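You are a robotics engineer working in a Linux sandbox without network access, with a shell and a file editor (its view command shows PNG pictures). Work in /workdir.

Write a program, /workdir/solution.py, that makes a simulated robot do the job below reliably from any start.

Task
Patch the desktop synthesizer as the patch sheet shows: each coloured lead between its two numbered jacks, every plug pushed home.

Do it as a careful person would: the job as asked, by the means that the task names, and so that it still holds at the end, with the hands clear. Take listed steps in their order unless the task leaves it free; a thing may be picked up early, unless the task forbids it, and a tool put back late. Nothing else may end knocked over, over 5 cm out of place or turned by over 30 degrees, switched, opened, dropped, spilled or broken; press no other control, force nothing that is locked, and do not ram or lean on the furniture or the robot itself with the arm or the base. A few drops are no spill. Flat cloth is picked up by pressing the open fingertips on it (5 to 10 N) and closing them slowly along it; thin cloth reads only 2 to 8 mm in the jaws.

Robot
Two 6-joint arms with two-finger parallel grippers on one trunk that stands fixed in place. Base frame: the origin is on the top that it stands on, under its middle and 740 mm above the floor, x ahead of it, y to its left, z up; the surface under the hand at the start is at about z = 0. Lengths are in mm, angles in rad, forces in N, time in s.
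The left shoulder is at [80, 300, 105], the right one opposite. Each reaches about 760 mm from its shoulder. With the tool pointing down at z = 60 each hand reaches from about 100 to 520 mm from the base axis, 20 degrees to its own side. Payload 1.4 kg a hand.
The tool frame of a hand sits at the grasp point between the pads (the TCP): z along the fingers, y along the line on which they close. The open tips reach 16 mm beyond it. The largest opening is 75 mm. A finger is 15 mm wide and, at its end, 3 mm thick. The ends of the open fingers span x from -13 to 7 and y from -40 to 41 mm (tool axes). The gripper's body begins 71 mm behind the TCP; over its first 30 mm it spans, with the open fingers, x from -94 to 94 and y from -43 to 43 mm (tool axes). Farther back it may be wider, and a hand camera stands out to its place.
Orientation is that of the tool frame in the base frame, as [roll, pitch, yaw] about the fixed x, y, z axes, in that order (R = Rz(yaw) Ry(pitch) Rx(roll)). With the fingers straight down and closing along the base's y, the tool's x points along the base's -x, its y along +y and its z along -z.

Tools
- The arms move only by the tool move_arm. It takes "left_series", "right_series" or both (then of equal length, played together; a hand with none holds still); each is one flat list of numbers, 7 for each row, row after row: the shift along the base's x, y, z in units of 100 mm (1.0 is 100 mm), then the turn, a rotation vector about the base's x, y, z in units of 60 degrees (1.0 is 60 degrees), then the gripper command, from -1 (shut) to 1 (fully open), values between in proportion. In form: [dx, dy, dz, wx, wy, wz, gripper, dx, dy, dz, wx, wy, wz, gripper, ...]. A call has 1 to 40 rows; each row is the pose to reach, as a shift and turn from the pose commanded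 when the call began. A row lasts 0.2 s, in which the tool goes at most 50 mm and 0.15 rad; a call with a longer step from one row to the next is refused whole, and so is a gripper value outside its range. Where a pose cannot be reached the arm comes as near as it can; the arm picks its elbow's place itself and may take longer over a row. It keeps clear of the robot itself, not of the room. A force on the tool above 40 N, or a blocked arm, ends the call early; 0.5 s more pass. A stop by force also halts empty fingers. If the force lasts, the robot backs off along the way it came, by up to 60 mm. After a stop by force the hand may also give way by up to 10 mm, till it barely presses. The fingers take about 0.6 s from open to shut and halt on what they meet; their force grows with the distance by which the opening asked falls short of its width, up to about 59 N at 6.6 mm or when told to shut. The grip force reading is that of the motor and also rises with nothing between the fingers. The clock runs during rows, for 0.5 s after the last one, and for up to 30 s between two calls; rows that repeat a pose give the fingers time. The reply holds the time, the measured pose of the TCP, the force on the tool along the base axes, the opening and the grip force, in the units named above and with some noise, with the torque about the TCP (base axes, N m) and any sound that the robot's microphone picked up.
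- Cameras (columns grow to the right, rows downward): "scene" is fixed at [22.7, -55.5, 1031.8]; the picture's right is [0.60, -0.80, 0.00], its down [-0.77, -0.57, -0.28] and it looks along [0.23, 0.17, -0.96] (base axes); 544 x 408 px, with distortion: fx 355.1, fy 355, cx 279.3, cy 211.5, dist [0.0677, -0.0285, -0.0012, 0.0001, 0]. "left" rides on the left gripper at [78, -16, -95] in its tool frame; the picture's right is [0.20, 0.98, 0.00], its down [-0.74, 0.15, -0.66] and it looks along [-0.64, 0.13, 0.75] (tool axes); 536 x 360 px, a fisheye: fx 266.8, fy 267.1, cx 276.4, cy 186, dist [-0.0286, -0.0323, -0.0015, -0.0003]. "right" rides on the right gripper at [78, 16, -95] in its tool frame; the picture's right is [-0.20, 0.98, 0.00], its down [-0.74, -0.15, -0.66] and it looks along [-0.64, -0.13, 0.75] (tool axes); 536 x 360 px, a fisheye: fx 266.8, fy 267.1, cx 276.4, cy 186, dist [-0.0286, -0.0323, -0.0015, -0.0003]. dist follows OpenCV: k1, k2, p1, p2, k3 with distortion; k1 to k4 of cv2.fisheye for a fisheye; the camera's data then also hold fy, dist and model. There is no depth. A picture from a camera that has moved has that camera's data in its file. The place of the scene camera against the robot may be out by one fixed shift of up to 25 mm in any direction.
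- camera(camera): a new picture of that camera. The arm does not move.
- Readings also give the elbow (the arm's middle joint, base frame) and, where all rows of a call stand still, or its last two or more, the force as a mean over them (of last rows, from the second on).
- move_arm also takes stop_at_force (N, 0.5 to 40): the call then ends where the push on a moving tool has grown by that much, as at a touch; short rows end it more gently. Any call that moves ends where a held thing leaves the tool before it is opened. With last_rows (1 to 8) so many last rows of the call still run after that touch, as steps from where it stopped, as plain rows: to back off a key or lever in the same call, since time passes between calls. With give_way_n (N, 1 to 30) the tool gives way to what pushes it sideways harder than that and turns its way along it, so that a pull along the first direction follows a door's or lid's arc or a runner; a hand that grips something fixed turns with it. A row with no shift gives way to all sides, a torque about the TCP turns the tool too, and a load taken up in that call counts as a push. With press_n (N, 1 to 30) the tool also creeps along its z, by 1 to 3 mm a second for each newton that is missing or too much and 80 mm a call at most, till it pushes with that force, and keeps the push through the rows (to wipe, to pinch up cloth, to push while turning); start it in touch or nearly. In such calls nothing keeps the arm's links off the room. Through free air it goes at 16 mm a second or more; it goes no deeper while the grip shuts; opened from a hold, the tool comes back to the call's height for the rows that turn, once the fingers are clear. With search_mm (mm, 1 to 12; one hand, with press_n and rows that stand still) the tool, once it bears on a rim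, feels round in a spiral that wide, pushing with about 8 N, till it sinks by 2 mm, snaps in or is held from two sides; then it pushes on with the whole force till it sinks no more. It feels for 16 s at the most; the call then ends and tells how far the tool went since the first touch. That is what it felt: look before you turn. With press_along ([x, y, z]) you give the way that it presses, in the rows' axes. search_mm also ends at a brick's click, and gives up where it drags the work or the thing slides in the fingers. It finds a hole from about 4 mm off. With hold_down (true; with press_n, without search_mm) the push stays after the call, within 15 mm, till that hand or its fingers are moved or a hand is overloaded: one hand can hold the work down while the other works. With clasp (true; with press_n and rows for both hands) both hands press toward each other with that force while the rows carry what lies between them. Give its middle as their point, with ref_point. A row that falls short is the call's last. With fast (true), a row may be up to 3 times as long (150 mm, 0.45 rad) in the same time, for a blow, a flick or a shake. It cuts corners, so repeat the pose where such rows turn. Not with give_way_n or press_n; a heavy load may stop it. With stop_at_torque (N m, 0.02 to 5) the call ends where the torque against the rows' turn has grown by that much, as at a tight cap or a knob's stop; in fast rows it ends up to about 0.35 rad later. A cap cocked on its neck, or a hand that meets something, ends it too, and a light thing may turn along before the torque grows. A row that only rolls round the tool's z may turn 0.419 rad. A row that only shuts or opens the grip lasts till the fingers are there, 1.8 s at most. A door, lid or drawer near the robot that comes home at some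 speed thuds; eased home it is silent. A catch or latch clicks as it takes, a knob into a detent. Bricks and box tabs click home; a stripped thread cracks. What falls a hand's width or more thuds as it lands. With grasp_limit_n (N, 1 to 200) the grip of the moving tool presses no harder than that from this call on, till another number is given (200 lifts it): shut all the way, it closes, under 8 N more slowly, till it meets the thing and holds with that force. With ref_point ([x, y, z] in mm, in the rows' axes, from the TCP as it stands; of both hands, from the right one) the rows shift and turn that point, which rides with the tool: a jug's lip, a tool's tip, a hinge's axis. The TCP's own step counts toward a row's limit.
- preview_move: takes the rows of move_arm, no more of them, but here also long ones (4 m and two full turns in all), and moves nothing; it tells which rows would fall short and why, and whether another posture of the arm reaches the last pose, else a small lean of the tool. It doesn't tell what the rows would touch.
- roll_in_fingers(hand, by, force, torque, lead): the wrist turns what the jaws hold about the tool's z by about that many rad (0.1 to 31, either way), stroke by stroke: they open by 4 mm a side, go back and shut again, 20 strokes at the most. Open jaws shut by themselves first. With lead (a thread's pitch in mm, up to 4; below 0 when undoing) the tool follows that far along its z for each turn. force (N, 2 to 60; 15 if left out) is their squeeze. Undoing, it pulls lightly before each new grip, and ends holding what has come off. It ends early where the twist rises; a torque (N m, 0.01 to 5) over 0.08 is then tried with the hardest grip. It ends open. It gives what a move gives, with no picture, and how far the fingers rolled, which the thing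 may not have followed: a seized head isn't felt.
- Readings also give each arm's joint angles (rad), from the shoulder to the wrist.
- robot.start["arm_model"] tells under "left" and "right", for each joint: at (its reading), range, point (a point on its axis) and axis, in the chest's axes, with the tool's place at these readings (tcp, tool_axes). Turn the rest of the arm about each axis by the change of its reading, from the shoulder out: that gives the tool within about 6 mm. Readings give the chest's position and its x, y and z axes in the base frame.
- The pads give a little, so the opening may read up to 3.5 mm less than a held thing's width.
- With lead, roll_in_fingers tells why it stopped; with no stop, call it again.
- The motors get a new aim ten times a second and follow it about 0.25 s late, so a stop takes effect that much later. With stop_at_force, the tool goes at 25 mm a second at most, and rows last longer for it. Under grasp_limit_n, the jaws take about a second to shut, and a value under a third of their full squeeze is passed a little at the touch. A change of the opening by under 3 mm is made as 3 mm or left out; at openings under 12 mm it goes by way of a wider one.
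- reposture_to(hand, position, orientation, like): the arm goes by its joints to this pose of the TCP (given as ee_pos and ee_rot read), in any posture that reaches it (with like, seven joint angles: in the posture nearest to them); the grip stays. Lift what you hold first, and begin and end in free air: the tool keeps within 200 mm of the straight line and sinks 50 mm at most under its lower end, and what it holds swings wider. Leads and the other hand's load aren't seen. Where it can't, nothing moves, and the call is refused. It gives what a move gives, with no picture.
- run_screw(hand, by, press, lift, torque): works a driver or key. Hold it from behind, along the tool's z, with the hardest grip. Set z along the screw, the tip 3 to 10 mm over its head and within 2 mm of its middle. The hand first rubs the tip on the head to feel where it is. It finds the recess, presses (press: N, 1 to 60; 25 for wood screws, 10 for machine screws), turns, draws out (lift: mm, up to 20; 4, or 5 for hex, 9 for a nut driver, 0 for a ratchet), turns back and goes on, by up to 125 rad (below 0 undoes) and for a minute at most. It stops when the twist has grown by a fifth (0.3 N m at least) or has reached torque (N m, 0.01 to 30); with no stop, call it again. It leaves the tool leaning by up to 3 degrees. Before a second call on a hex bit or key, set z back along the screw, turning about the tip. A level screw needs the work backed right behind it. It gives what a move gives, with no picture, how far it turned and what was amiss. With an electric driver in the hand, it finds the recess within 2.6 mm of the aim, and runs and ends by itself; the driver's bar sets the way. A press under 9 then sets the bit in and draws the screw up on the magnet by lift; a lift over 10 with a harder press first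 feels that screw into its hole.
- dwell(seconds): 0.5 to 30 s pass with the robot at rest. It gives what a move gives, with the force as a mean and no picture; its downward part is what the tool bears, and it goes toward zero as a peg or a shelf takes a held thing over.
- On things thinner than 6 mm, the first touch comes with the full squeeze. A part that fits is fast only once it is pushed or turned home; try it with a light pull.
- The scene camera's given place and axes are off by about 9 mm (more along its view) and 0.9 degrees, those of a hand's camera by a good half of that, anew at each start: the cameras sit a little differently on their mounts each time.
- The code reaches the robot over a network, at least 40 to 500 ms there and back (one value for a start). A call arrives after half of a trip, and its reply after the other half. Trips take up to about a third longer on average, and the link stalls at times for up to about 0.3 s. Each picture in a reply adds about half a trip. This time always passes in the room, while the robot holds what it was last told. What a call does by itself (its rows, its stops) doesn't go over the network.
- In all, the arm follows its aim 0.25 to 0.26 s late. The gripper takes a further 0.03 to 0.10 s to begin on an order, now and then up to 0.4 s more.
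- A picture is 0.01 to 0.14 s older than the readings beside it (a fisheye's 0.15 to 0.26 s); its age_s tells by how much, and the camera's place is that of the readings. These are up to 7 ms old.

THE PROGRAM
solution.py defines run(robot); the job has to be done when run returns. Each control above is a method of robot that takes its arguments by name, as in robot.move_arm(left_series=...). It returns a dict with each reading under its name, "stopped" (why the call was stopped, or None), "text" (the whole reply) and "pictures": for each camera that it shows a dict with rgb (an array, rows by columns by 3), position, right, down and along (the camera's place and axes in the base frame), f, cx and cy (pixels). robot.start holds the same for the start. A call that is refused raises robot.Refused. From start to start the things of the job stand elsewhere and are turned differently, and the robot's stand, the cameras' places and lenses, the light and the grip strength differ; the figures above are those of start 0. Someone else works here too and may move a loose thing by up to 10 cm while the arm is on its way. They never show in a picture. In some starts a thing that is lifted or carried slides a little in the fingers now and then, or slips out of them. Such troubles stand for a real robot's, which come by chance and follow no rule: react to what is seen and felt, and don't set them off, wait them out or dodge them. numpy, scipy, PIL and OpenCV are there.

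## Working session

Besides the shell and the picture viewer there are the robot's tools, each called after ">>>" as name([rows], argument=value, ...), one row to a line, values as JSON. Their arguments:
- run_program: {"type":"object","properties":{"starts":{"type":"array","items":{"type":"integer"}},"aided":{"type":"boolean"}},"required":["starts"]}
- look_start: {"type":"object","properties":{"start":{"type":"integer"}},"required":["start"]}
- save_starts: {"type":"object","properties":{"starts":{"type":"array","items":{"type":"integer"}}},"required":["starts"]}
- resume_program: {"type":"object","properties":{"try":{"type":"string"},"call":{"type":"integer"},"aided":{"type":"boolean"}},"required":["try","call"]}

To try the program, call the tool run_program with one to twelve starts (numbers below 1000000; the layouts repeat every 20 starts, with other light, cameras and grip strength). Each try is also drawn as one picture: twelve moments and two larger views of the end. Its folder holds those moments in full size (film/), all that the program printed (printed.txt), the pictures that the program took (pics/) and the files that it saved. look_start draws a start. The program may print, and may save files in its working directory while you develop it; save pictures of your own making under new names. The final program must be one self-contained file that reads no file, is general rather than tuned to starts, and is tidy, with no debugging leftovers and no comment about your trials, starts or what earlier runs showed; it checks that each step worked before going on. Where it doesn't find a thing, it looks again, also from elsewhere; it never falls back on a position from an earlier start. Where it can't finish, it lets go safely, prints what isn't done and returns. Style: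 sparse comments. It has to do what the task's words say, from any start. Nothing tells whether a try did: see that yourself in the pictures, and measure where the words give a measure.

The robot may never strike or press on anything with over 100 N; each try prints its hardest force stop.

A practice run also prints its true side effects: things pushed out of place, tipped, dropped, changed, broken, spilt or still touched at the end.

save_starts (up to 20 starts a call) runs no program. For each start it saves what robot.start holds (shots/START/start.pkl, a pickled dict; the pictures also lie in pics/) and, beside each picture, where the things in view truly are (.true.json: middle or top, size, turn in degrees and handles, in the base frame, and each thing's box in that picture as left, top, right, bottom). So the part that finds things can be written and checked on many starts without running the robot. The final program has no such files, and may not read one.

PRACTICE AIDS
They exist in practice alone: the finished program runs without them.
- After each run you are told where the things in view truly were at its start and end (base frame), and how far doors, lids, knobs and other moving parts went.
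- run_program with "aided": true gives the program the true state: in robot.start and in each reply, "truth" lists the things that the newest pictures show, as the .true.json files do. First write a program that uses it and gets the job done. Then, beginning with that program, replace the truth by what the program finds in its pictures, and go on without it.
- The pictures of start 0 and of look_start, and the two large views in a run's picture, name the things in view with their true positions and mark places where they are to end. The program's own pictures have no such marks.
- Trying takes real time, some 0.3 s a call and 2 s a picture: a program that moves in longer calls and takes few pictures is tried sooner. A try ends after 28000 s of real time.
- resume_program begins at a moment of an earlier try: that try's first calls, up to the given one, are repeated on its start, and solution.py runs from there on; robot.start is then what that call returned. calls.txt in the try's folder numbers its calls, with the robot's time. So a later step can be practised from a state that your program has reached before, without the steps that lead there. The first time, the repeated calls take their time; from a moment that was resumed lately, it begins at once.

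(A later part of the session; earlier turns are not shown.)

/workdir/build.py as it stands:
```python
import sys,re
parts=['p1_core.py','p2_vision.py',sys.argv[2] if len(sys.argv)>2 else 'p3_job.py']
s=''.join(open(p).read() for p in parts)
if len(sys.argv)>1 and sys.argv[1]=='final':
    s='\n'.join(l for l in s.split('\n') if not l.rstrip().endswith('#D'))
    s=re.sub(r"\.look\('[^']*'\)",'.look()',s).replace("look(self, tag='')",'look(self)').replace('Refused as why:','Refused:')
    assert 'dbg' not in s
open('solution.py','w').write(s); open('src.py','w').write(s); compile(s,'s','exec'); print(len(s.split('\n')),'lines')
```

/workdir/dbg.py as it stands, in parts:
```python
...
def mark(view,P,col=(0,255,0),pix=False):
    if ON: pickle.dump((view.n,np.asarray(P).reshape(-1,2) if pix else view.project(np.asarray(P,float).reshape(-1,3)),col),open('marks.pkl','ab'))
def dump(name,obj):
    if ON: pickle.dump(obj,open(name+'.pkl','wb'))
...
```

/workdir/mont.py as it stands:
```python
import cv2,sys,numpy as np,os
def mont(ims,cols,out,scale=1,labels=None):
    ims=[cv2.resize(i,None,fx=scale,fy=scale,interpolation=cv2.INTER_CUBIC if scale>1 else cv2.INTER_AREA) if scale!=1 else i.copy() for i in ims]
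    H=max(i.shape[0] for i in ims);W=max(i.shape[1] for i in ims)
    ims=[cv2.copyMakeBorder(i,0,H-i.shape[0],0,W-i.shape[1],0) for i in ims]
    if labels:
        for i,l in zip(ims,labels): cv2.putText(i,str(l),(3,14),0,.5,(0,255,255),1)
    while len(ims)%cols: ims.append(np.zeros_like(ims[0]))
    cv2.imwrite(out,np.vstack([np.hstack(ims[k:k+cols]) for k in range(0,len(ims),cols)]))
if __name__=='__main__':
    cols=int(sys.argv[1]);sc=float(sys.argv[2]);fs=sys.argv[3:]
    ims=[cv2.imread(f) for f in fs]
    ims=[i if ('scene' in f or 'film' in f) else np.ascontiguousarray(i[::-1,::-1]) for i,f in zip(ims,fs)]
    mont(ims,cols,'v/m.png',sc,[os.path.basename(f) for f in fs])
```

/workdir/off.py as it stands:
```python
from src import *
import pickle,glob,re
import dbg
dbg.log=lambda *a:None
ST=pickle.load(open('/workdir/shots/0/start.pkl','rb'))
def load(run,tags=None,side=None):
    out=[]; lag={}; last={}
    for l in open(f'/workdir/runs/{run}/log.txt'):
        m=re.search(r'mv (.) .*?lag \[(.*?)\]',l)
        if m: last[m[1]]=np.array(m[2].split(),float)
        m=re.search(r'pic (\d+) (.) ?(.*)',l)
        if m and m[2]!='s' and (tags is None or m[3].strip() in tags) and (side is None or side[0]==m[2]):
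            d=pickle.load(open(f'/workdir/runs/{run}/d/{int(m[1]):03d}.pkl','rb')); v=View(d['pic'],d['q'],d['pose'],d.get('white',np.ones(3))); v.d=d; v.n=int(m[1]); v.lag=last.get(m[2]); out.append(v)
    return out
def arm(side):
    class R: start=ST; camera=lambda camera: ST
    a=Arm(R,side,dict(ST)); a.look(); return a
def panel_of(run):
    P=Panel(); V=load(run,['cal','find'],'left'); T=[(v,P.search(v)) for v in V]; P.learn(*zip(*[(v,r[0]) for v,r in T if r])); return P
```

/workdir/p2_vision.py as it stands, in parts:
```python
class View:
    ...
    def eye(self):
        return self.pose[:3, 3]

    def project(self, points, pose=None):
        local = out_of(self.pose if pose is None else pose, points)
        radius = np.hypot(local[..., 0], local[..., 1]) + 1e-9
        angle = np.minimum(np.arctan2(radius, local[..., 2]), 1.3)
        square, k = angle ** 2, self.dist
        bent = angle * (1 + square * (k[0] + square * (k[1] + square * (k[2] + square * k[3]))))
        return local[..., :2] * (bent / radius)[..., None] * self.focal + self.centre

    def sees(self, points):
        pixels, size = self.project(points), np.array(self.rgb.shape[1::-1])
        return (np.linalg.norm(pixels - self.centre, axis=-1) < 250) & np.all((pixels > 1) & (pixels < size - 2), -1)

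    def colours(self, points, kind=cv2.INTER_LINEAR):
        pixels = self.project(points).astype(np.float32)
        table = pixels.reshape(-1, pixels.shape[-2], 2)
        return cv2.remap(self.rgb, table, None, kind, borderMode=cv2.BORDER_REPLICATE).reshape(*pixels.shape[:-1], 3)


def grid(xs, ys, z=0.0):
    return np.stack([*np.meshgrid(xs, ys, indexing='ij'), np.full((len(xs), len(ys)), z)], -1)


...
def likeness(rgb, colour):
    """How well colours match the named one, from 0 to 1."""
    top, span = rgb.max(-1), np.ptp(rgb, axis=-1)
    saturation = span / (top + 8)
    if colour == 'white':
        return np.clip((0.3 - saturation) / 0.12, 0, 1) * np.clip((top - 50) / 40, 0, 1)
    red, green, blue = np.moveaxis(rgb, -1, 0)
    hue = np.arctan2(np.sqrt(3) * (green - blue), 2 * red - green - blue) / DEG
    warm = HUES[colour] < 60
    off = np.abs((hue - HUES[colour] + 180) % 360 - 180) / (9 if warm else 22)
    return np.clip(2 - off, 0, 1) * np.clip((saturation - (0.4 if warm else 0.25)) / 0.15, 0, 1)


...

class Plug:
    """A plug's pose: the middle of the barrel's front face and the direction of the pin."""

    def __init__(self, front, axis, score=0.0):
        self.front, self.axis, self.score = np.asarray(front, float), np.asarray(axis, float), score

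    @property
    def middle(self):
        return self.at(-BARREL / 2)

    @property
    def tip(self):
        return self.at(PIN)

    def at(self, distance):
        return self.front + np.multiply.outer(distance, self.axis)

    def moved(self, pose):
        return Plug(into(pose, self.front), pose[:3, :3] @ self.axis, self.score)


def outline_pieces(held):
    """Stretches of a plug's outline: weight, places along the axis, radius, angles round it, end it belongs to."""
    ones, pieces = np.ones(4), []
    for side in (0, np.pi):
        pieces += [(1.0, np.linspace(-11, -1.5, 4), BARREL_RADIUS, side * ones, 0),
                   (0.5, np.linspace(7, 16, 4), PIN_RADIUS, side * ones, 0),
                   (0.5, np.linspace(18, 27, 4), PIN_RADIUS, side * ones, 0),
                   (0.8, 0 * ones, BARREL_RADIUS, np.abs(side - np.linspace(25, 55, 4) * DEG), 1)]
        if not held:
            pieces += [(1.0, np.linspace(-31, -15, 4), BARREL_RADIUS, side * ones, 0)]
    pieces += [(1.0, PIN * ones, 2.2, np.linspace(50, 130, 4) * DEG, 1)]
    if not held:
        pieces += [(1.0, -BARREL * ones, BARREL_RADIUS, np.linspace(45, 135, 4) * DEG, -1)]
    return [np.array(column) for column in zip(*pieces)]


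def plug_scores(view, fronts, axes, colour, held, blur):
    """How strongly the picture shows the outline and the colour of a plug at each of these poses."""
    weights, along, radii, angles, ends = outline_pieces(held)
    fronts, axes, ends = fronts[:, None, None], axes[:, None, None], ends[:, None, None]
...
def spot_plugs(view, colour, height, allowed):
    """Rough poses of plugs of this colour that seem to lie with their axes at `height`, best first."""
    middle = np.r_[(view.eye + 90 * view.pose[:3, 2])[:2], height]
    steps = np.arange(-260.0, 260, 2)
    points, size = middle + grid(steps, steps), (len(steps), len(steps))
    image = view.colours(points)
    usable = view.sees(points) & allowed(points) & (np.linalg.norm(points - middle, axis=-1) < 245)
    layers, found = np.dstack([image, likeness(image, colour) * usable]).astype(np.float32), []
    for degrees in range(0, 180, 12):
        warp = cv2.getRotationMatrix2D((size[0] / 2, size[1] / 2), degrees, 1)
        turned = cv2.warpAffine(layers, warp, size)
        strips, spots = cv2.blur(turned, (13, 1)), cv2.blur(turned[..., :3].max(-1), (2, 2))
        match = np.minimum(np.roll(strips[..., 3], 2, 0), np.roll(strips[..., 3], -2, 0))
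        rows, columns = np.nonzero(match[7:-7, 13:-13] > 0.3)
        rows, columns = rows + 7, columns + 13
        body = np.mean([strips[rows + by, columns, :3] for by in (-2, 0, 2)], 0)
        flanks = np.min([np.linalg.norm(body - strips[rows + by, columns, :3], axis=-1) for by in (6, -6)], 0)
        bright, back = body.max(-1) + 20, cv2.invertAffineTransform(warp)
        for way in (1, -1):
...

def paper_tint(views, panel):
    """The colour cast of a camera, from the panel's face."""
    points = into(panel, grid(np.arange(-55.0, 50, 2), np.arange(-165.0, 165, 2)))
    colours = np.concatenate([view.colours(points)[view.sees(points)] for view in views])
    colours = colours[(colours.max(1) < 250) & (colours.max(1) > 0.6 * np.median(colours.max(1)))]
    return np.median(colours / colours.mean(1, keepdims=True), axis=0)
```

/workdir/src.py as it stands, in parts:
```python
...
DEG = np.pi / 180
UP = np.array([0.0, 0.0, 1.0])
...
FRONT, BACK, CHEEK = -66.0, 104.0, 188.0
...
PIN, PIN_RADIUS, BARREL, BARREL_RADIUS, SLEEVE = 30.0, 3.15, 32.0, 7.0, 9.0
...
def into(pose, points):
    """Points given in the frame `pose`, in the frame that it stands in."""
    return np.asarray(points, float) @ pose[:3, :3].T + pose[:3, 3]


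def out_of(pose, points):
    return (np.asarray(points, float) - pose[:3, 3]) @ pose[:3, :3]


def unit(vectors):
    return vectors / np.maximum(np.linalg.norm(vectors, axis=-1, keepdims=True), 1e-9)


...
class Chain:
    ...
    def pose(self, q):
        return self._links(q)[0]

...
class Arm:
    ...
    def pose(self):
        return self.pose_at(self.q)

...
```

View /workdir/v/m.png

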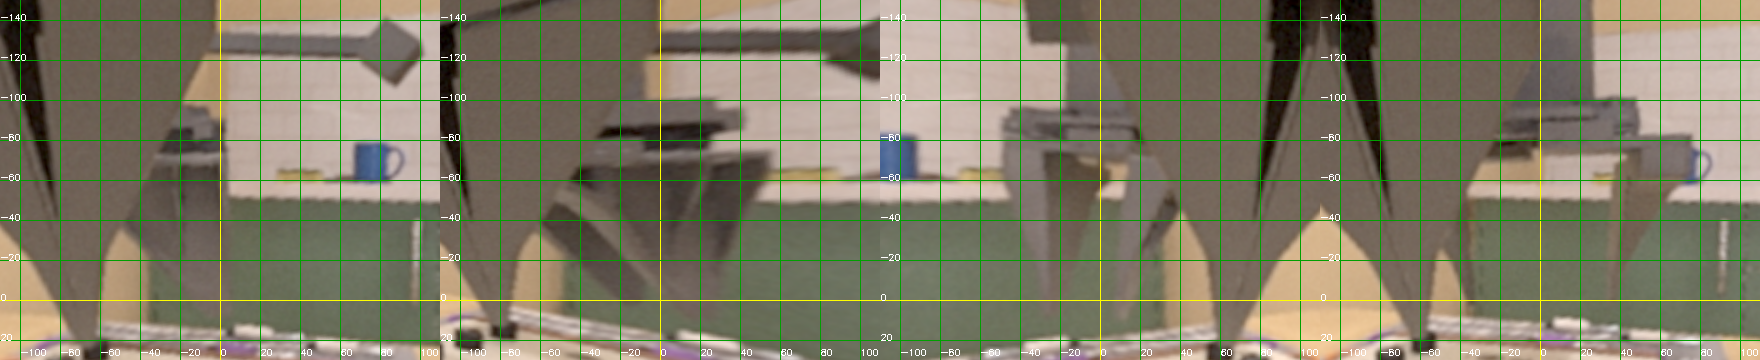

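```bash
cd /workdir; cat runs/01[1-7]*/log.txt | grep ' mv ' | sed -E 's/.* w [0-9.]+ ?//; s/stops so far: [0-9]+, the hardest at [0-9]+ N ?//; s/[0-9.]+/N/g' | sort | uniq -c | sort -rn | cut -c1-260 | head -20; grep -h -B1 -A1 -i -E "left the|slip" runs/01[3-7]*/log.txt | grep ' mv ' | cut -c1-250 | head
```

```text
   4739 
     30 heard: snap
     17 heard: snap 
     16 stopped in row N (right hand): the force on the tool passed its limit at N N (the readings are from after the stop); the commanded pose is now the measured one
     11 stopped in row N (left hand): the force on the tool passed its limit at N N (the readings are from after the stop); the commanded pose is now the measured one
      6 left hand out of reach, approached as far as the arm can: row N (row N: joint N at its end (N is at the shoulder); short by N mm and N rad) 
      5 stopped in row N (left hand): the held thing left the tool; the commanded pose is now the measured one
      4 the right forearm leant on something, up to N N 
      4 right hand out of reach, approached as far as the arm can: row N (row N: joint N at its end (N is at the shoulder); short by N mm and N rad) 
      3 stopped in row N (right hand): the held thing left the tool; the commanded pose is now the measured one
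      2 right hand out of reach, approached as far as the arm can: row N (row N: the arm would meet the robot's body; short by N mm and N rad) 
      1 stopped in row N (right hand): the arm was blocked; the commanded pose is now the measured one
      1 right hand out of reach, approached as far as the arm can: row N (row N: the arm can't take that pose from this posture; short by N mm and N rad) 
      1 heard: thud, thud, thud, thud 
      1 heard: snap stopped in row N (right hand): the force on the tool passed its limit at N N (the readings are from after the stop); the commanded pose is now the measured one
      1 heard: snap stopped in row N (left hand): the force on the tool passed its limit at N N (the readings are from after the stop); the commanded pose is now the measured one
[680.7]    mv r [ 278.  -292.3  104.7] lag [ 1.8  1.4  1.4 -1.3 -7.2  2.9] F [  0.  -10.3   6.5] w 30.40 stops so far: 2, the hardest at 40 N
[682.1]    mv r [ 283.5 -296.7  144.2] lag [-0.7 -2.1 -0.8  0.2 -1.6 -0.9] F [ 0.2 -0.3 -1.3] w 30.00 stops so far: 2, the hardest at 40 N stopped in row 5 (right hand): the held thing left the tool; the commanded pose is now the measured one
[682.9]    mv r [ 283.7 -297.4  144.1] lag [-0.1  0.   0.1  0.1 -0.3  0. ] F [-0.2  0.7  0.5] w 30.00 stops so far: 2, the hardest at 40 N
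[252.8]    mv r [318.9  -4.1 146.6] lag [-0.2 -0.6 -1.2  0.9 -0.4 -0.2] F [-0.8  0.3 -0.3] w 0.00 stopped in row 6 (right hand): the held thing left the tool; the commanded pose is now the measured one
[253.8]    mv r [318.9  -4.1 146.6] lag [0. 0. 0. 0. 0. 0.] F [0.3 0.  0. ] w 0.00
[97.2]    mv l [286.9 173.5  39.7] lag [ 0.3  2.5  1.4 -4.3  1.2  0.5] F [ 0.  -0.1  1.4] w 0.00 stopped in row 3 (left hand): the held thing left the tool; the commanded pose is now the measured one
[124.3]    mv l [278.8 178.   69.6] lag [ 0.1  0.4  0.  -0.   0.3  0.3] F [ 1.  -0.2  0.4] w 12.60
[127.5]    mv l [270.7 129.7  87.4] lag [ 0.4  0.6 -0.9  0.6 -0.5  0.5] F [-0.9  0.  -0.4] w 0.00 stopped in row 10 (left hand): the held thing left the tool; the commanded pose is now the measured one
[128.9]    mv l [270.  129.6  87.4] lag [ 0.   0.  -0.1 -0.  -0.   0.1] F [-0.5  1.4 -0.8] w 0.00
[96.0]    mv l [276.3 231.1  73.1] lag [-0.2  0.4  0.3 -0.1  0.3 -0. ] F [ 0.7 -0.8  1.1] w 12.80
```

```bash
cd /workdir; for f in runs/01[1-7]*/log.txt; do awk -v f=$f '/PICK/{p=$0} /held slant/{h=$4} /held thing left|leant|thud|robot.s body/{print substr(f,6,11), p, "|", $1, $4,$5,$6,$7, h, substr($0,index($0," w "),70)}' $f; done | cut -c1-220
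```

```text
011_start14  | [52.6] [ 246.1 -104. 178.5]   w 0.00 the right forearm leant on something, up to 5 N stops so far: 
011_start14  | [58.5] [249.6 -8.1 187.7] lag   w 0.00 the right forearm leant on something, up to 5 N stops so far: 
011_start14  | [96.3] [ 207.2 -444. 360.7]   w 0.00 right hand out of reach, approached as far as the arm can: row
011_start14  | [97.2] [ 207.2 -444. 360.7]   w 0.00 right hand out of reach, approached as far as the arm can: row
011_start8/  | [64.2] [ 247.9 -102.2 179.3]   w 0.00 the right forearm leant on something, up to 5 N stops so far: 
011_start8/  | [70.6] [249.6 -9.4 184.7] lag   w 0.00 the right forearm leant on something, up to 5 N stops so far: 
014_start10 [674.3] PICK white 8 [   0.3 -161.7    2.3] -48 | [679.2] [ 279.7 -294.1 106.1] 19.91  w 30.40 heard: thud, thud, thud, thud stops so far: 2, the hardest at
014_start10 [674.3] PICK white 8 [   0.3 -161.7    2.3] -48 | [682.1] [ 283.5 -296.7 144.2] 19.91  w 30.00 stops so far: 2, the hardest at 40 N stopped in row 5 (right 
014_start13 [234.7] PICK orange 14 [  51.2 -112.2    5.9] 5 | [252.8] [318.9 -4.1 146.6] lag 13.56  w 0.00 stopped in row 6 (right hand): the held thing left the tool; t
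014_start3/ [87.6] PICK blue 12 [ 24.3 223.3 -35.2] -2 | [97.2] [286.9 173.5 39.7] lag   w 0.00 stopped in row 3 (left hand): the held thing left the tool; th
014_start3/ [104.9] PICK blue 12 [ 23.5 224.3 -35.2] 0 | [127.5] [270.7 129.7 87.4] lag 57.73  w 0.00 stopped in row 10 (left hand): the held thing left the tool; t
014_start5/ [80.0] PICK blue 12 [ 22.9 224.5 -35.4] -2 | [99.0] [266.7 183.4 88.8] lag 55.56  w 0.00 stopped in row 11 (left hand): the held thing left the tool; t
014_start8/ [81.4] PICK blue 12 [ 25.5 223.1 -35.1] 0 | [101.5] [264.7 186.1 89.3] lag 51.53  w 0.00 stopped in row 10 (left hand): the held thing left the tool; t
014_start8/ [183.9] PICK white 8 [  65.8 -119.5    6. ] -93 | [195.9] [ 340.7 -124.1 69.3] 10.28  w 0.00 stopped in row 4 (right hand): the held thing left the tool; t
017_start8/ [72.5] PICK blue 12 [ 23.1 221.2 -34.9] 0 | [83.0] [284.5 226.5 61.1] lag   w 0.00 stopped in row 3 (left hand): the held thing left the tool; th
```

```bash
cd /workdir; cp p2_vision.py old_p2_017.py; python - <<'E'
s=open('p2_vision.py').read()
a=s.index("class Plug:"); b=s.index("def paper_tint")
new='''class Plug:
    """A plug's pose: the middle of the barrel's front face and the direction of the pin."""

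    def __init__(self, front, axis, score=0.0):
        self.front, self.axis, self.score = np.asarray(front, float), np.asarray(axis, float), score

    @property
    def middle(self):
        return self.at(-BARREL / 2)

    def at(self, distance):
        return self.front + np.multiply.outer(distance, self.axis)

    def moved(self, pose):
        return Plug(into(pose, self.front), pose[:3, :3] @ self.axis, self.score)


def outline_pieces(pin, flanks):
    """Stretches of a plug's outline: weight, places along the axis, radius, angles round it, end it belongs to."""
    ones = np.ones(4)
    pieces = [(1.0, -BARREL * ones, BARREL_RADIUS, np.linspace(50, 130, 4) * DEG, -1)]
    for side in (0, np.pi):
        pieces += [(1.0, np.linspace(-11, -1.5, 4), BARREL_RADIUS, side * ones, 0),
                   (0.8, 0 * ones, BARREL_RADIUS, np.abs(side - np.linspace(25, 55, 4) * DEG), 1)]
        if pin:
            pieces += [(0.5, np.linspace(7, 16, 4), PIN_RADIUS, side * ones, 0),
                       (0.5, np.linspace(18, 27, 4), PIN_RADIUS, side * ones, 0)]
        if flanks:
            pieces += [(1.0, np.linspace(-30, -15, 4), BARREL_RADIUS, side * ones, 0)]
    if pin:
        pieces += [(1.0, PIN * ones, 2.2, np.linspace(50, 130, 4) * DEG, 1)]
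    return [np.array(column) for column in zip(*pieces)]


LYING, HELD, STANDING = outline_pieces(True, True), outline_pieces(True, False), outline_pieces(False, True)


def plug_evidence(view, fronts, axes, colour, outline, blur):
    """For each pose, how well the picture shows a plug's edges, its coloured barrel and its black sleeve."""
    weights, along, radii, angles, ends = outline
    fronts, axes, ends = fronts[:, None], axes[:, None], ends[:, None, None]
    ray = fronts - view.eye
    across = unit(np.cross(axes, ray))
    spine = fronts[:, None] + along[..., None] * axes[:, None]
    facing = np.sign(np.sum((spine - view.eye) * axes[:, None], -1, keepdims=True))
    bulge = -facing * ends * np.cross(across, axes)[:, None]
    radial = np.cos(angles)[..., None] * across[:, None] + np.sin(angles)[..., None] * bulge
    points = spine + radii[:, None, None] * radial
    step = np.where(ends == 0, radial, 1.3 * ends * axes[:, None])
    step = step * blur / view.focal[0] * np.linalg.norm(ray, axis=-1)[:, None, None]
    contrast = np.linalg.norm((view.colours(points - step) - view.colours(points + step)).mean(2), axis=-1)
    spots = fronts + np.array([-3, -6, -9, -12] if outline is HELD else [-4, -12, -20, -28])[:, None] * axes
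    paint = view.colours(np.concatenate([spots + 4 * across, spots - 4 * across], 1))
    sleeve = view.colours(fronts - (BARREL + np.array([4.0, 5.5, 7.0]))[:, None] * axes)
    if len(fronts) == 1: dbg.mark(view, points, (0, 255, 0)); view.contrast = contrast[0]  #D
    return (np.log1p(contrast / 12) @ weights / weights.sum(), likeness(paint, colour).mean(1),
            np.clip(1.3 - 2 * sleeve.max(-1).min(1) / (paint.max(-1).mean(1) + 1), 0, 1))


def plug_scores(views, fronts, axes, colour, outline, blur):
    edges, paint, sleeve = np.mean([plug_evidence(view, fronts, axes, colour, outline, blur) for view in views], 0)
    return edges * (0.6 + 0.4 * paint) + (0 if outline is HELD else 0.6 * sleeve * paint)


def fit_plug(views, guess, sideways, spread, colour, outline=LYING):
    """The plug pose near `guess` that the views show best.

    `spread` is the doubt in it: along the axis, along `sideways`, across both, then in turns about those two.
    """
    sideways = unit(sideways - (sideways @ guess.axis) * guess.axis)
    basis = np.array([guess.axis, sideways, np.cross(guess.axis, sideways)])
    random, mean, scatter = np.random.default_rng(0), np.zeros(5), np.eye(5)

    def judge(samples, blur):
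        changes = samples * spread
        axes = unit(guess.axis + np.tan(changes[:, 3:4] * DEG) * -basis[2] + np.tan(changes[:, 4:5] * DEG) * basis[1])
        fronts = guess.middle + changes[:, :3] @ basis + BARREL / 2 * axes
        return fronts, axes, plug_scores(views, fronts, axes, colour, outline, blur)

    for count, blur in ((900, 3.5), (400, 3), (300, 2.5), (250, 2), (200, 1.6), (200, 1.3), (200, 1.2), (200, 1.2)):
        samples = random.multivariate_normal(mean, scatter, count).clip(-3.5, 3.5)
        merit = judge(samples, blur)[2] - 0.012 * np.sum(samples ** 2, 1)
        elite = samples[np.argsort(-merit)[:25]]
        mean, scatter = elite[:12].mean(0), 1.5 * np.cov(elite.T) + 0.1 * scatter
    fronts, axes, scores = judge(mean[None], 1.3)
    return Plug(fronts[0], axes[0], scores[0])


def spot_plugs(view, colour, floor):
    """Plugs of this colour that seem to lie about, best first.

    `floor` gives the height at which lines of sight through some points end, or NaN where they are of no use.
    """
    middle = np.r_[(view.eye + 90 * view.pose[:3, 2])[:2], 15]
    steps = np.arange(-260.0, 260)
    points = middle + grid(steps, steps)
    heights = floor(points)
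    mask = (likeness(view.colours(points), colour) > 0.5) & view.sees(points) & np.isfinite(heights)
    radius = cv2.distanceTransform(mask.astype(np.uint8), cv2.DIST_L2, 5)
    spots = (radius > 4) & (radius < 15) & (radius > ndimage.maximum_filter(radius, 9) - 0.3)
    centres = []
    for index in np.argsort(np.abs(radius[spots] - 8)):
        point = points[spots][index]
        if len(centres) < 20 and all(np.linalg.norm(point - other) > 11 for other, _ in centres):
            centres.append((point, heights[spots][index]))
    yaws, dips, shifts, lifts = (part.ravel() for part in np.meshgrid(
        np.arange(0, 360, 12) * DEG, [0, 0.5], [-9, -4.5, 0, 4.5, 9], [0, 15]))
    axes = unit(np.stack([np.cos(yaws), np.sin(yaws), -dips], -1))
    roughs = []
    for point, height in centres:
        middles = view.eye + np.outer((height + BARREL_RADIUS + lifts - view.eye[2]) / (15 - view.eye[2]), point - view.eye)
        fronts = middles + (BARREL / 2 + shifts)[:, None] * axes
        scores = plug_scores([view], fronts, axes, colour, LYING, 3.5) - 0.2 * dips - 0.005 * lifts
        roughs.append(Plug(fronts[scores.argmax()], axes[scores.argmax()], scores.max()))
    plugs = []
    for rough in sorted(roughs, key=lambda plug: -plug.score):
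        if len(plugs) < 4 and all(np.linalg.norm(view.project(rough.middle) - view.project(plug.middle)) > 14
                                  for plug in plugs):
            plugs.append(fit_plug([view], rough, np.cross(UP, rough.axis), [3, 3, 4, 7, 6], colour))
    return sorted(plugs, key=lambda plug: -plug.score)


'''
open('p2_vision.py','w').write(s[:a]+new+s[b:])
E
python build.py dev; cat > /tmp/d1.py <<'E'
import sys; sys.path.insert(0,'/workdir')
from off import *
import time
def floor_of(v):
    panel=v.d['panel']
    def floor(points):
        lifted = out_of(panel, v.eye + (points - v.eye) * (v.eye[2] - panel[2,3]) / (v.eye[2] - 15))
        on=(lifted[...,0]>FRONT)&(lifted[...,0]<BACK)&(np.abs(lifted[...,1])<CHEEK)
        return np.where(out_of(panel,points)[...,0]>BACK+100,np.nan,np.where(on,panel[2,3],panel[2,3]-42))
    return floor
if __name__=='__main__':
  out=[]
  for run in sys.argv[1:]:
    V=load(run,['seek'])[::3]
    for v in V:
        for c in (['blue','green','yellow','red'] if v.d['side']=='left' else ['orange','purple','white']):
            t=time.time(); P=spot_plugs(v,c,floor_of(v)); t=time.time()-t
            for p in P:
                e=[float(x[0]) for x in plug_evidence(v,p.front[None],p.axis[None],c,LYING,1.3)]
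                out.append((run,v.n,c,p,e,v.contrast,out_of(v.d['panel'],p.middle),t))
  pickle.dump(out,open('/tmp/det_%s.pkl'%sys.argv[1],'wb'))
E
(time python /tmp/d1.py 014_start13 014_start8 017_start0) 2>&1 | grep real & python /tmp/d1.py 014_start0 014_start3 017_start8; wait
```

```text
1085 lines
real	0m33.480s
```

```bash
cd /workdir; cat > /tmp/d2.py <<'E'
import sys; sys.path.insert(0,'/workdir')
from off import *
from mont import mont
D=sum((pickle.load(open(f,'rb')) for f in glob.glob('/tmp/det_*.pkl')),[])
D.sort(key=lambda d:-d[3].score); print(len(D),np.mean([d[7] for d in D]), np.histogram([d[3].score for d in D],np.arange(0.4,3.8,.2))[0])
lo,hi,n=float(sys.argv[1]),float(sys.argv[2]),int(sys.argv[3])
D=[d for d in D if lo<d[3].score<hi and (len(sys.argv)<5 or (d[2]=='white')==(sys.argv[4]=='w'))]; D=[D[i] for i in np.unique(np.linspace(0,len(D)-1,n).astype(int))]
VV={}; ims=[];lab=[]
for run,n,c,p,e,con,loc,t in D:
    if run not in VV: VV[run]={v.n:v for v in load(run,['seek'])}
    v=VV[run][n]; side=unit(np.cross(p.axis,p.front-v.eye))
    a,b=np.meshgrid(np.arange(-60,45,.7),np.arange(-20,20,.7)); im=v.colours(p.front+a[...,None]*p.axis+b[...,None]*side)
    im=np.clip(im*1.2,0,255).astype(np.uint8)[...,::-1]; im=np.vstack([np.zeros((16,im.shape[1],3),np.uint8),im])
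    cv2.putText(im,f'{c[:3]} {p.score:.2f} {e[0]:.1f} {e[1]:.1f} {e[2]:.1f} z{loc[2]+50:.0f}',(0,12),0,.36,(0,255,255)); ims.append(im)
while len(ims)%10: ims.append(0*ims[0])
cv2.imwrite('v/m.png',np.vstack([np.hstack(ims[i:i+10]) for i in range(0,len(ims),10)]))
E
python /tmp/d2.py 1.75 2.9 120
```

```text
334 0.5668579389949044 [ 0  0  2 17 26 30 23 38 54 70 49 19  6  0  0  0]
```

View /workdir/v/m.png

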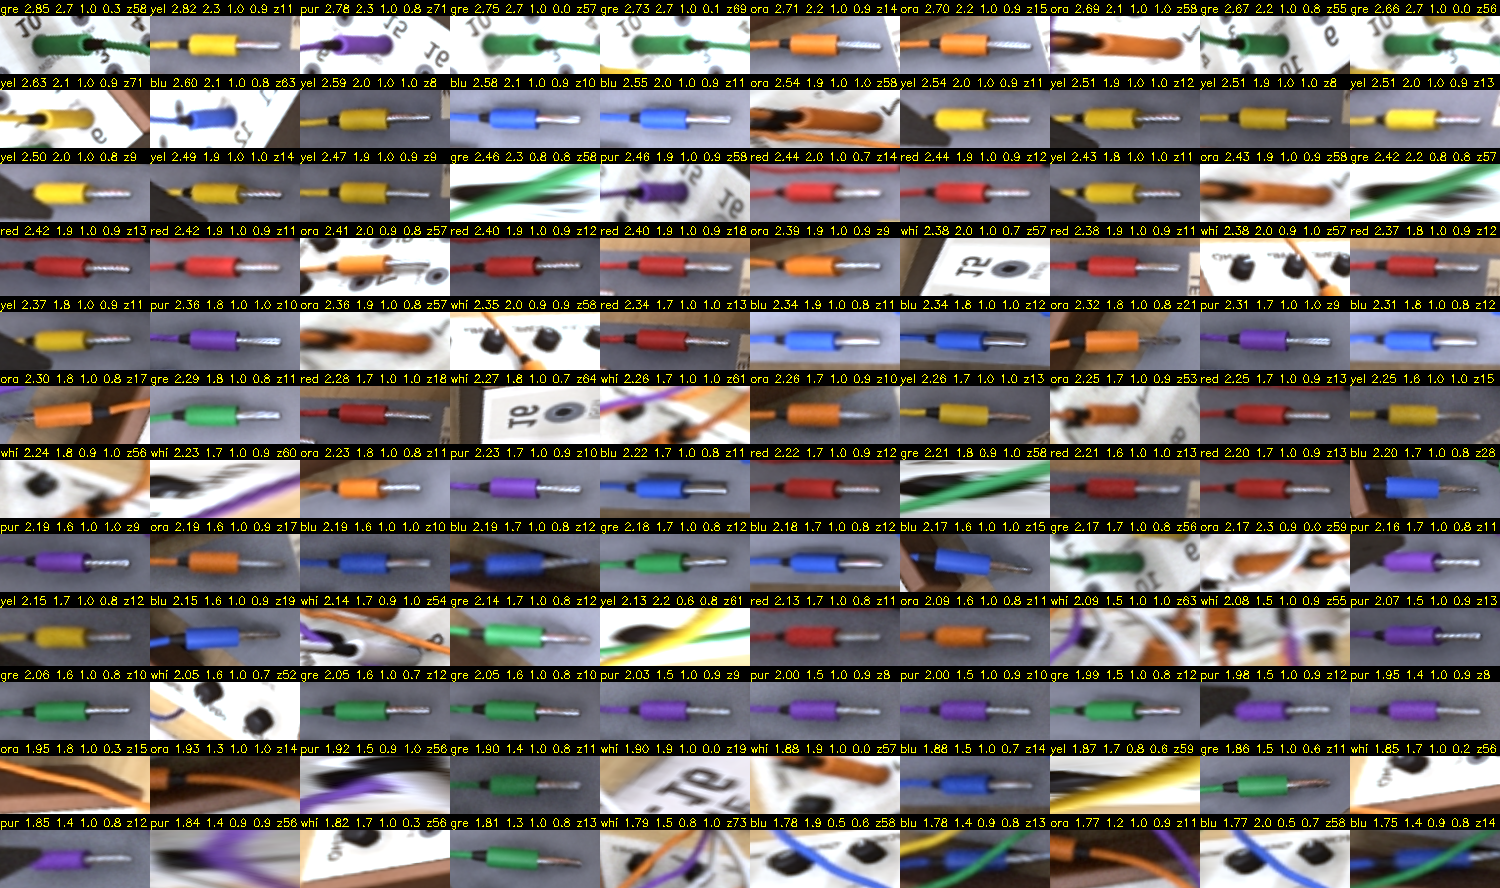

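```bash
cd /workdir; cat > /tmp/d3.py <<'E'
import sys; sys.path.insert(0,'/workdir')
from off import *
def hs(rgb):
    r,g,b=np.moveaxis(rgb,-1,0); return np.arctan2(np.sqrt(3)*(g-b),2*r-g-b)/DEG, np.ptp(rgb,axis=-1)/(rgb.max(-1)+8), rgb.max(-1)
pc=lambda x:np.round(np.percentile(x,[5,50,95]),2).tolist()
for run in ['014_start0','014_start3','014_start5','014_start8','014_start10','014_start13']:
  for side,cols in (('left',dict(blue=251,green=309,yellow=367,red=425)),('right',dict(orange=-235,purple=-305,white=-375))):
    v=load(run,['mat'],side)[0]; P=v.d['panel']; s=1 if side=='left' else -1; out=[]
    from d1 import floor_of
    for c in cols:
        if c in('blue','green','purple'): continue
        p=[p for p in spot_plugs(v,c,floor_of(v)) if p.middle[2]<30][0]; ac=unit(np.cross(p.axis,p.front-v.eye))
        pts=np.array([p.at(-a)+b*ac for a in range(4,29,4) for b in (-4,0,4)]); h,sa,t=hs(v.colours(pts)); out.append(f'{c[:3]} h{np.median(h):.0f} s{pc(sa)} v{np.median(t):.0f}')
    for name,pts in (('cheektop',[[x,s*183,0] for x in range(-50,90,5)]),('cheekside',[[x,s*188,-22] for x in range(-50,90,5)]),('desk',[[x,s*y,-50] for x in (-100,-110) for y in range(120,190,5)])):
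        h,sa,t=hs(v.colours(into(P,pts))); out.append(f'{name} h{np.median(h):.0f} s{pc(sa)[1:]} v{np.median(t):.0f}')
    print(run[-2:],side[0],' | '.join(out))
E
cd /workdir && PYTHONPATH=/tmp python /tmp/d3.py
```

```text
Traceback (most recent call last):
  File "/tmp/d3.py", line 2, in <module>
    from off import *
  File "/workdir/off.py", line 1, in <module>
    from src import *
  File "/workdir/src.py", line 6, in <module>
    import cv2
ModuleNotFoundError: No module named 'cv2'
```

```bash
cd /workdir && python /tmp/d3.py
```

```text
t0 l yel h50 s[0.67, 0.78, 0.79] v221 | red h1 s[0.62, 0.69, 0.71] v163 | cheektop h18 s[0.37, 0.39] v176 | cheekside h17 s[0.4, 0.44] v73 | desk h43 s[0.24, 0.27] v222
t0 r ora h29 s[0.67, 0.73, 0.82] v221 | whi h35 s[0.1, 0.1, 0.12] v180 | cheektop h18 s[0.36, 0.39] v164 | cheekside h21 s[0.46, 0.48] v67 | desk h34 s[0.28, 0.29] v216
t3 l yel h48 s[0.69, 0.8, 0.82] v149 | red h1 s[0.65, 0.7, 0.73] v125 | cheektop h18 s[0.38, 0.39] v123 | cheekside h17 s[0.42, 0.47] v41 | desk h35 s[0.31, 0.32] v158
t3 r ora h25 s[0.7, 0.75, 0.84] v189 | whi h-128 s[0.09, 0.11, 0.14] v105 | cheektop h18 s[0.35, 0.4] v105 | cheekside h22 s[0.51, 0.59] v43 | desk h35 s[0.27, 0.29] v138
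t5 l yel h48 s[0.69, 0.8, 0.82] v192 | red h2 s[0.63, 0.71, 0.74] v141 | cheektop h17 s[0.36, 0.38] v142 | cheekside h16 s[0.39, 0.45] v55 | desk h36 s[0.28, 0.29] v199
t5 r ora h25 s[0.72, 0.75, 0.82] v179 | whi h38 s[0.13, 0.14, 0.15] v164 | cheektop h18 s[0.36, 0.4] v136 | cheekside h22 s[0.49, 0.52] v54 | desk h36 s[0.29, 0.31] v187
t8 l yel h48 s[0.72, 0.8, 0.82] v144 | red h2 s[0.61, 0.72, 0.73] v113 | cheektop h18 s[0.39, 0.41] v126 | cheekside h18 s[0.42, 0.48] v44 | desk h35 s[0.3, 0.3] v165
t8 r ora h25 s[0.72, 0.75, 0.83] v156 | whi h39 s[0.09, 0.1, 0.15] v139 | cheektop h19 s[0.38, 0.39] v120 | cheekside h23 s[0.48, 0.54] v45 | desk h35 s[0.29, 0.31] v155
10 l yel h49 s[0.71, 0.79, 0.81] v171 | red h1 s[0.62, 0.7, 0.73] v132 | cheektop h18 s[0.39, 0.42] v134 | cheekside h19 s[0.43, 0.48] v47 | desk h35 s[0.29, 0.3] v171Traceback (most recent call last):
  File "/tmp/d3.py", line 12, in <module>
    p=[p for p in spot_plugs(v,c,floor_of(v)) if p.middle[2]<30][0]; ac=unit(np.cross(p.axis,p.front-v.eye))
      ~~~~~~~~~~~~~~~~~~~~~~~~~~~~~~~~~~~~~~~~~~~~~~~~~~~~~~~~~~^^^
IndexError: list index out of range
```

```bash
cd /workdir; python - <<'E'
s=open('p2_vision.py').read()
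s=s.replace("np.clip((saturation - (0.4 if warm else 0.25)) / 0.15, 0, 1)","np.clip((saturation - (0.47 if warm else 0.25)) / 0.15, 0, 1)")
a=s.index("    spots = fronts + np.array([-3, -6"); b=s.index("def fit_plug")
s=s[:a]+'''    spots = fronts + np.array([-3, -6, -9, -12] if outline is HELD else [-4, -12, -20, -28])[:, None] * axes
    paint = view.colours(np.concatenate([spots + 4 * across, spots - 4 * across], 1))
    sleeve = view.colours(fronts - (BARREL + np.array([4.0, 5.5, 7.0]))[:, None] * axes).max(-1).min(1)
    pin = likeness(view.colours(fronts + np.linspace(8, 26, 4)[:, None] * axes), colour).mean(1)
    bright = paint.max(-1).mean(1) + 20
    marks = likeness(paint, colour).mean(1)
    if outline is not HELD:
        marks *= 0.3 + 0.7 * np.clip(1.6 - 2.6 * sleeve / bright, 0, 1)
    if outline is LYING and colour != 'white':
        marks *= 1 - 0.7 * pin
    if len(fronts) == 1: dbg.mark(view, points, (0, 255, 0))  #D
    sharpness = np.log1p(contrast / 12) @ weights / weights.sum()
    whole = np.clip(contrast / (0.2 * bright[:, None]), 0, 1) @ weights / weights.sum()
    return sharpness * (0.6 + 0.4 * marks), whole ** 2 * marks


def plug_scores(views, fronts, axes, colour, outline, blur):
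    sharpness, trust = np.mean([plug_evidence(view, fronts, axes, colour, outline, blur) for view in views], 0)
    return sharpness + trust, trust


'''+s[b:]
s=s.replace("For each pose, how well the picture shows a plug's edges, its coloured barrel and its black sleeve.","For each pose, how sharply the picture shows a plug there, and how much of one (0 to 1).")
s=s.replace("return fronts, axes, plug_scores(views, fronts, axes, colour, outline, blur)","return fronts, axes, *plug_scores(views, fronts, axes, colour, outline, blur)")
s=s.replace("    fronts, axes, scores = judge(mean[None], 1.3)\n    return Plug(fronts[0], axes[0], scores[0])","    fronts, axes, _, trust = judge(mean[None], 1.5)\n    return Plug(fronts[0], axes[0], trust[0])")
s=s.replace("LYING, 3.5) - 0.2","LYING, 3.5)[0] - 0.2")
s=s.replace('''    mask = (likeness(view.colours(points), colour) > 0.5) & view.sees(points) & np.isfinite(heights)
''','''    image = view.colours(points)
    mask = (likeness(image, colour) > 0.5) & view.sees(points) & np.isfinite(heights)
    if colour == 'white':
        grey = cv2.blur(image.mean(-1), (3, 3))
        mask &= grey > 1.25 * cv2.morphologyEx(grey, cv2.MORPH_OPEN, np.ones((25, 25)))
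''')
open('p2_vision.py','w').write(s)
s=open('/tmp/d1.py').read()
s=s.replace("v.contrast","0").replace("[::3]","[::2]").replace("np.where(out_of(panel,points)[...,0]>BACK+100,","np.where((out_of(panel,points)[...,0]>BACK+100)|(np.linalg.norm((points-v.eye)[...,:2],axis=-1)>1.5*(v.eye[2]-15)),")
open('/tmp/d1.py','w').write(s)
s=open('/tmp/d2.py').read()
s=s.replace("np.arange(0.4,3.8,.2)","np.arange(0,1.01,.1)").replace("{e[0]:.1f} {e[1]:.1f} {e[2]:.1f}","{e[0]:.1f} {run[9:]}:{n}")
open('/tmp/d2.py','w').write(s)
E
python build.py dev; python /tmp/d1.py 014_start13 014_start8 017_start0 017_start10 & python /tmp/d1.py 014_start0 014_start3 017_start8; wait; python /tmp/d2.py 0.3 0.86 120
```

```text
1097 lines
535 0.5104693341478009 [  7  10  12  24  28  26  37  47  62 282]
```

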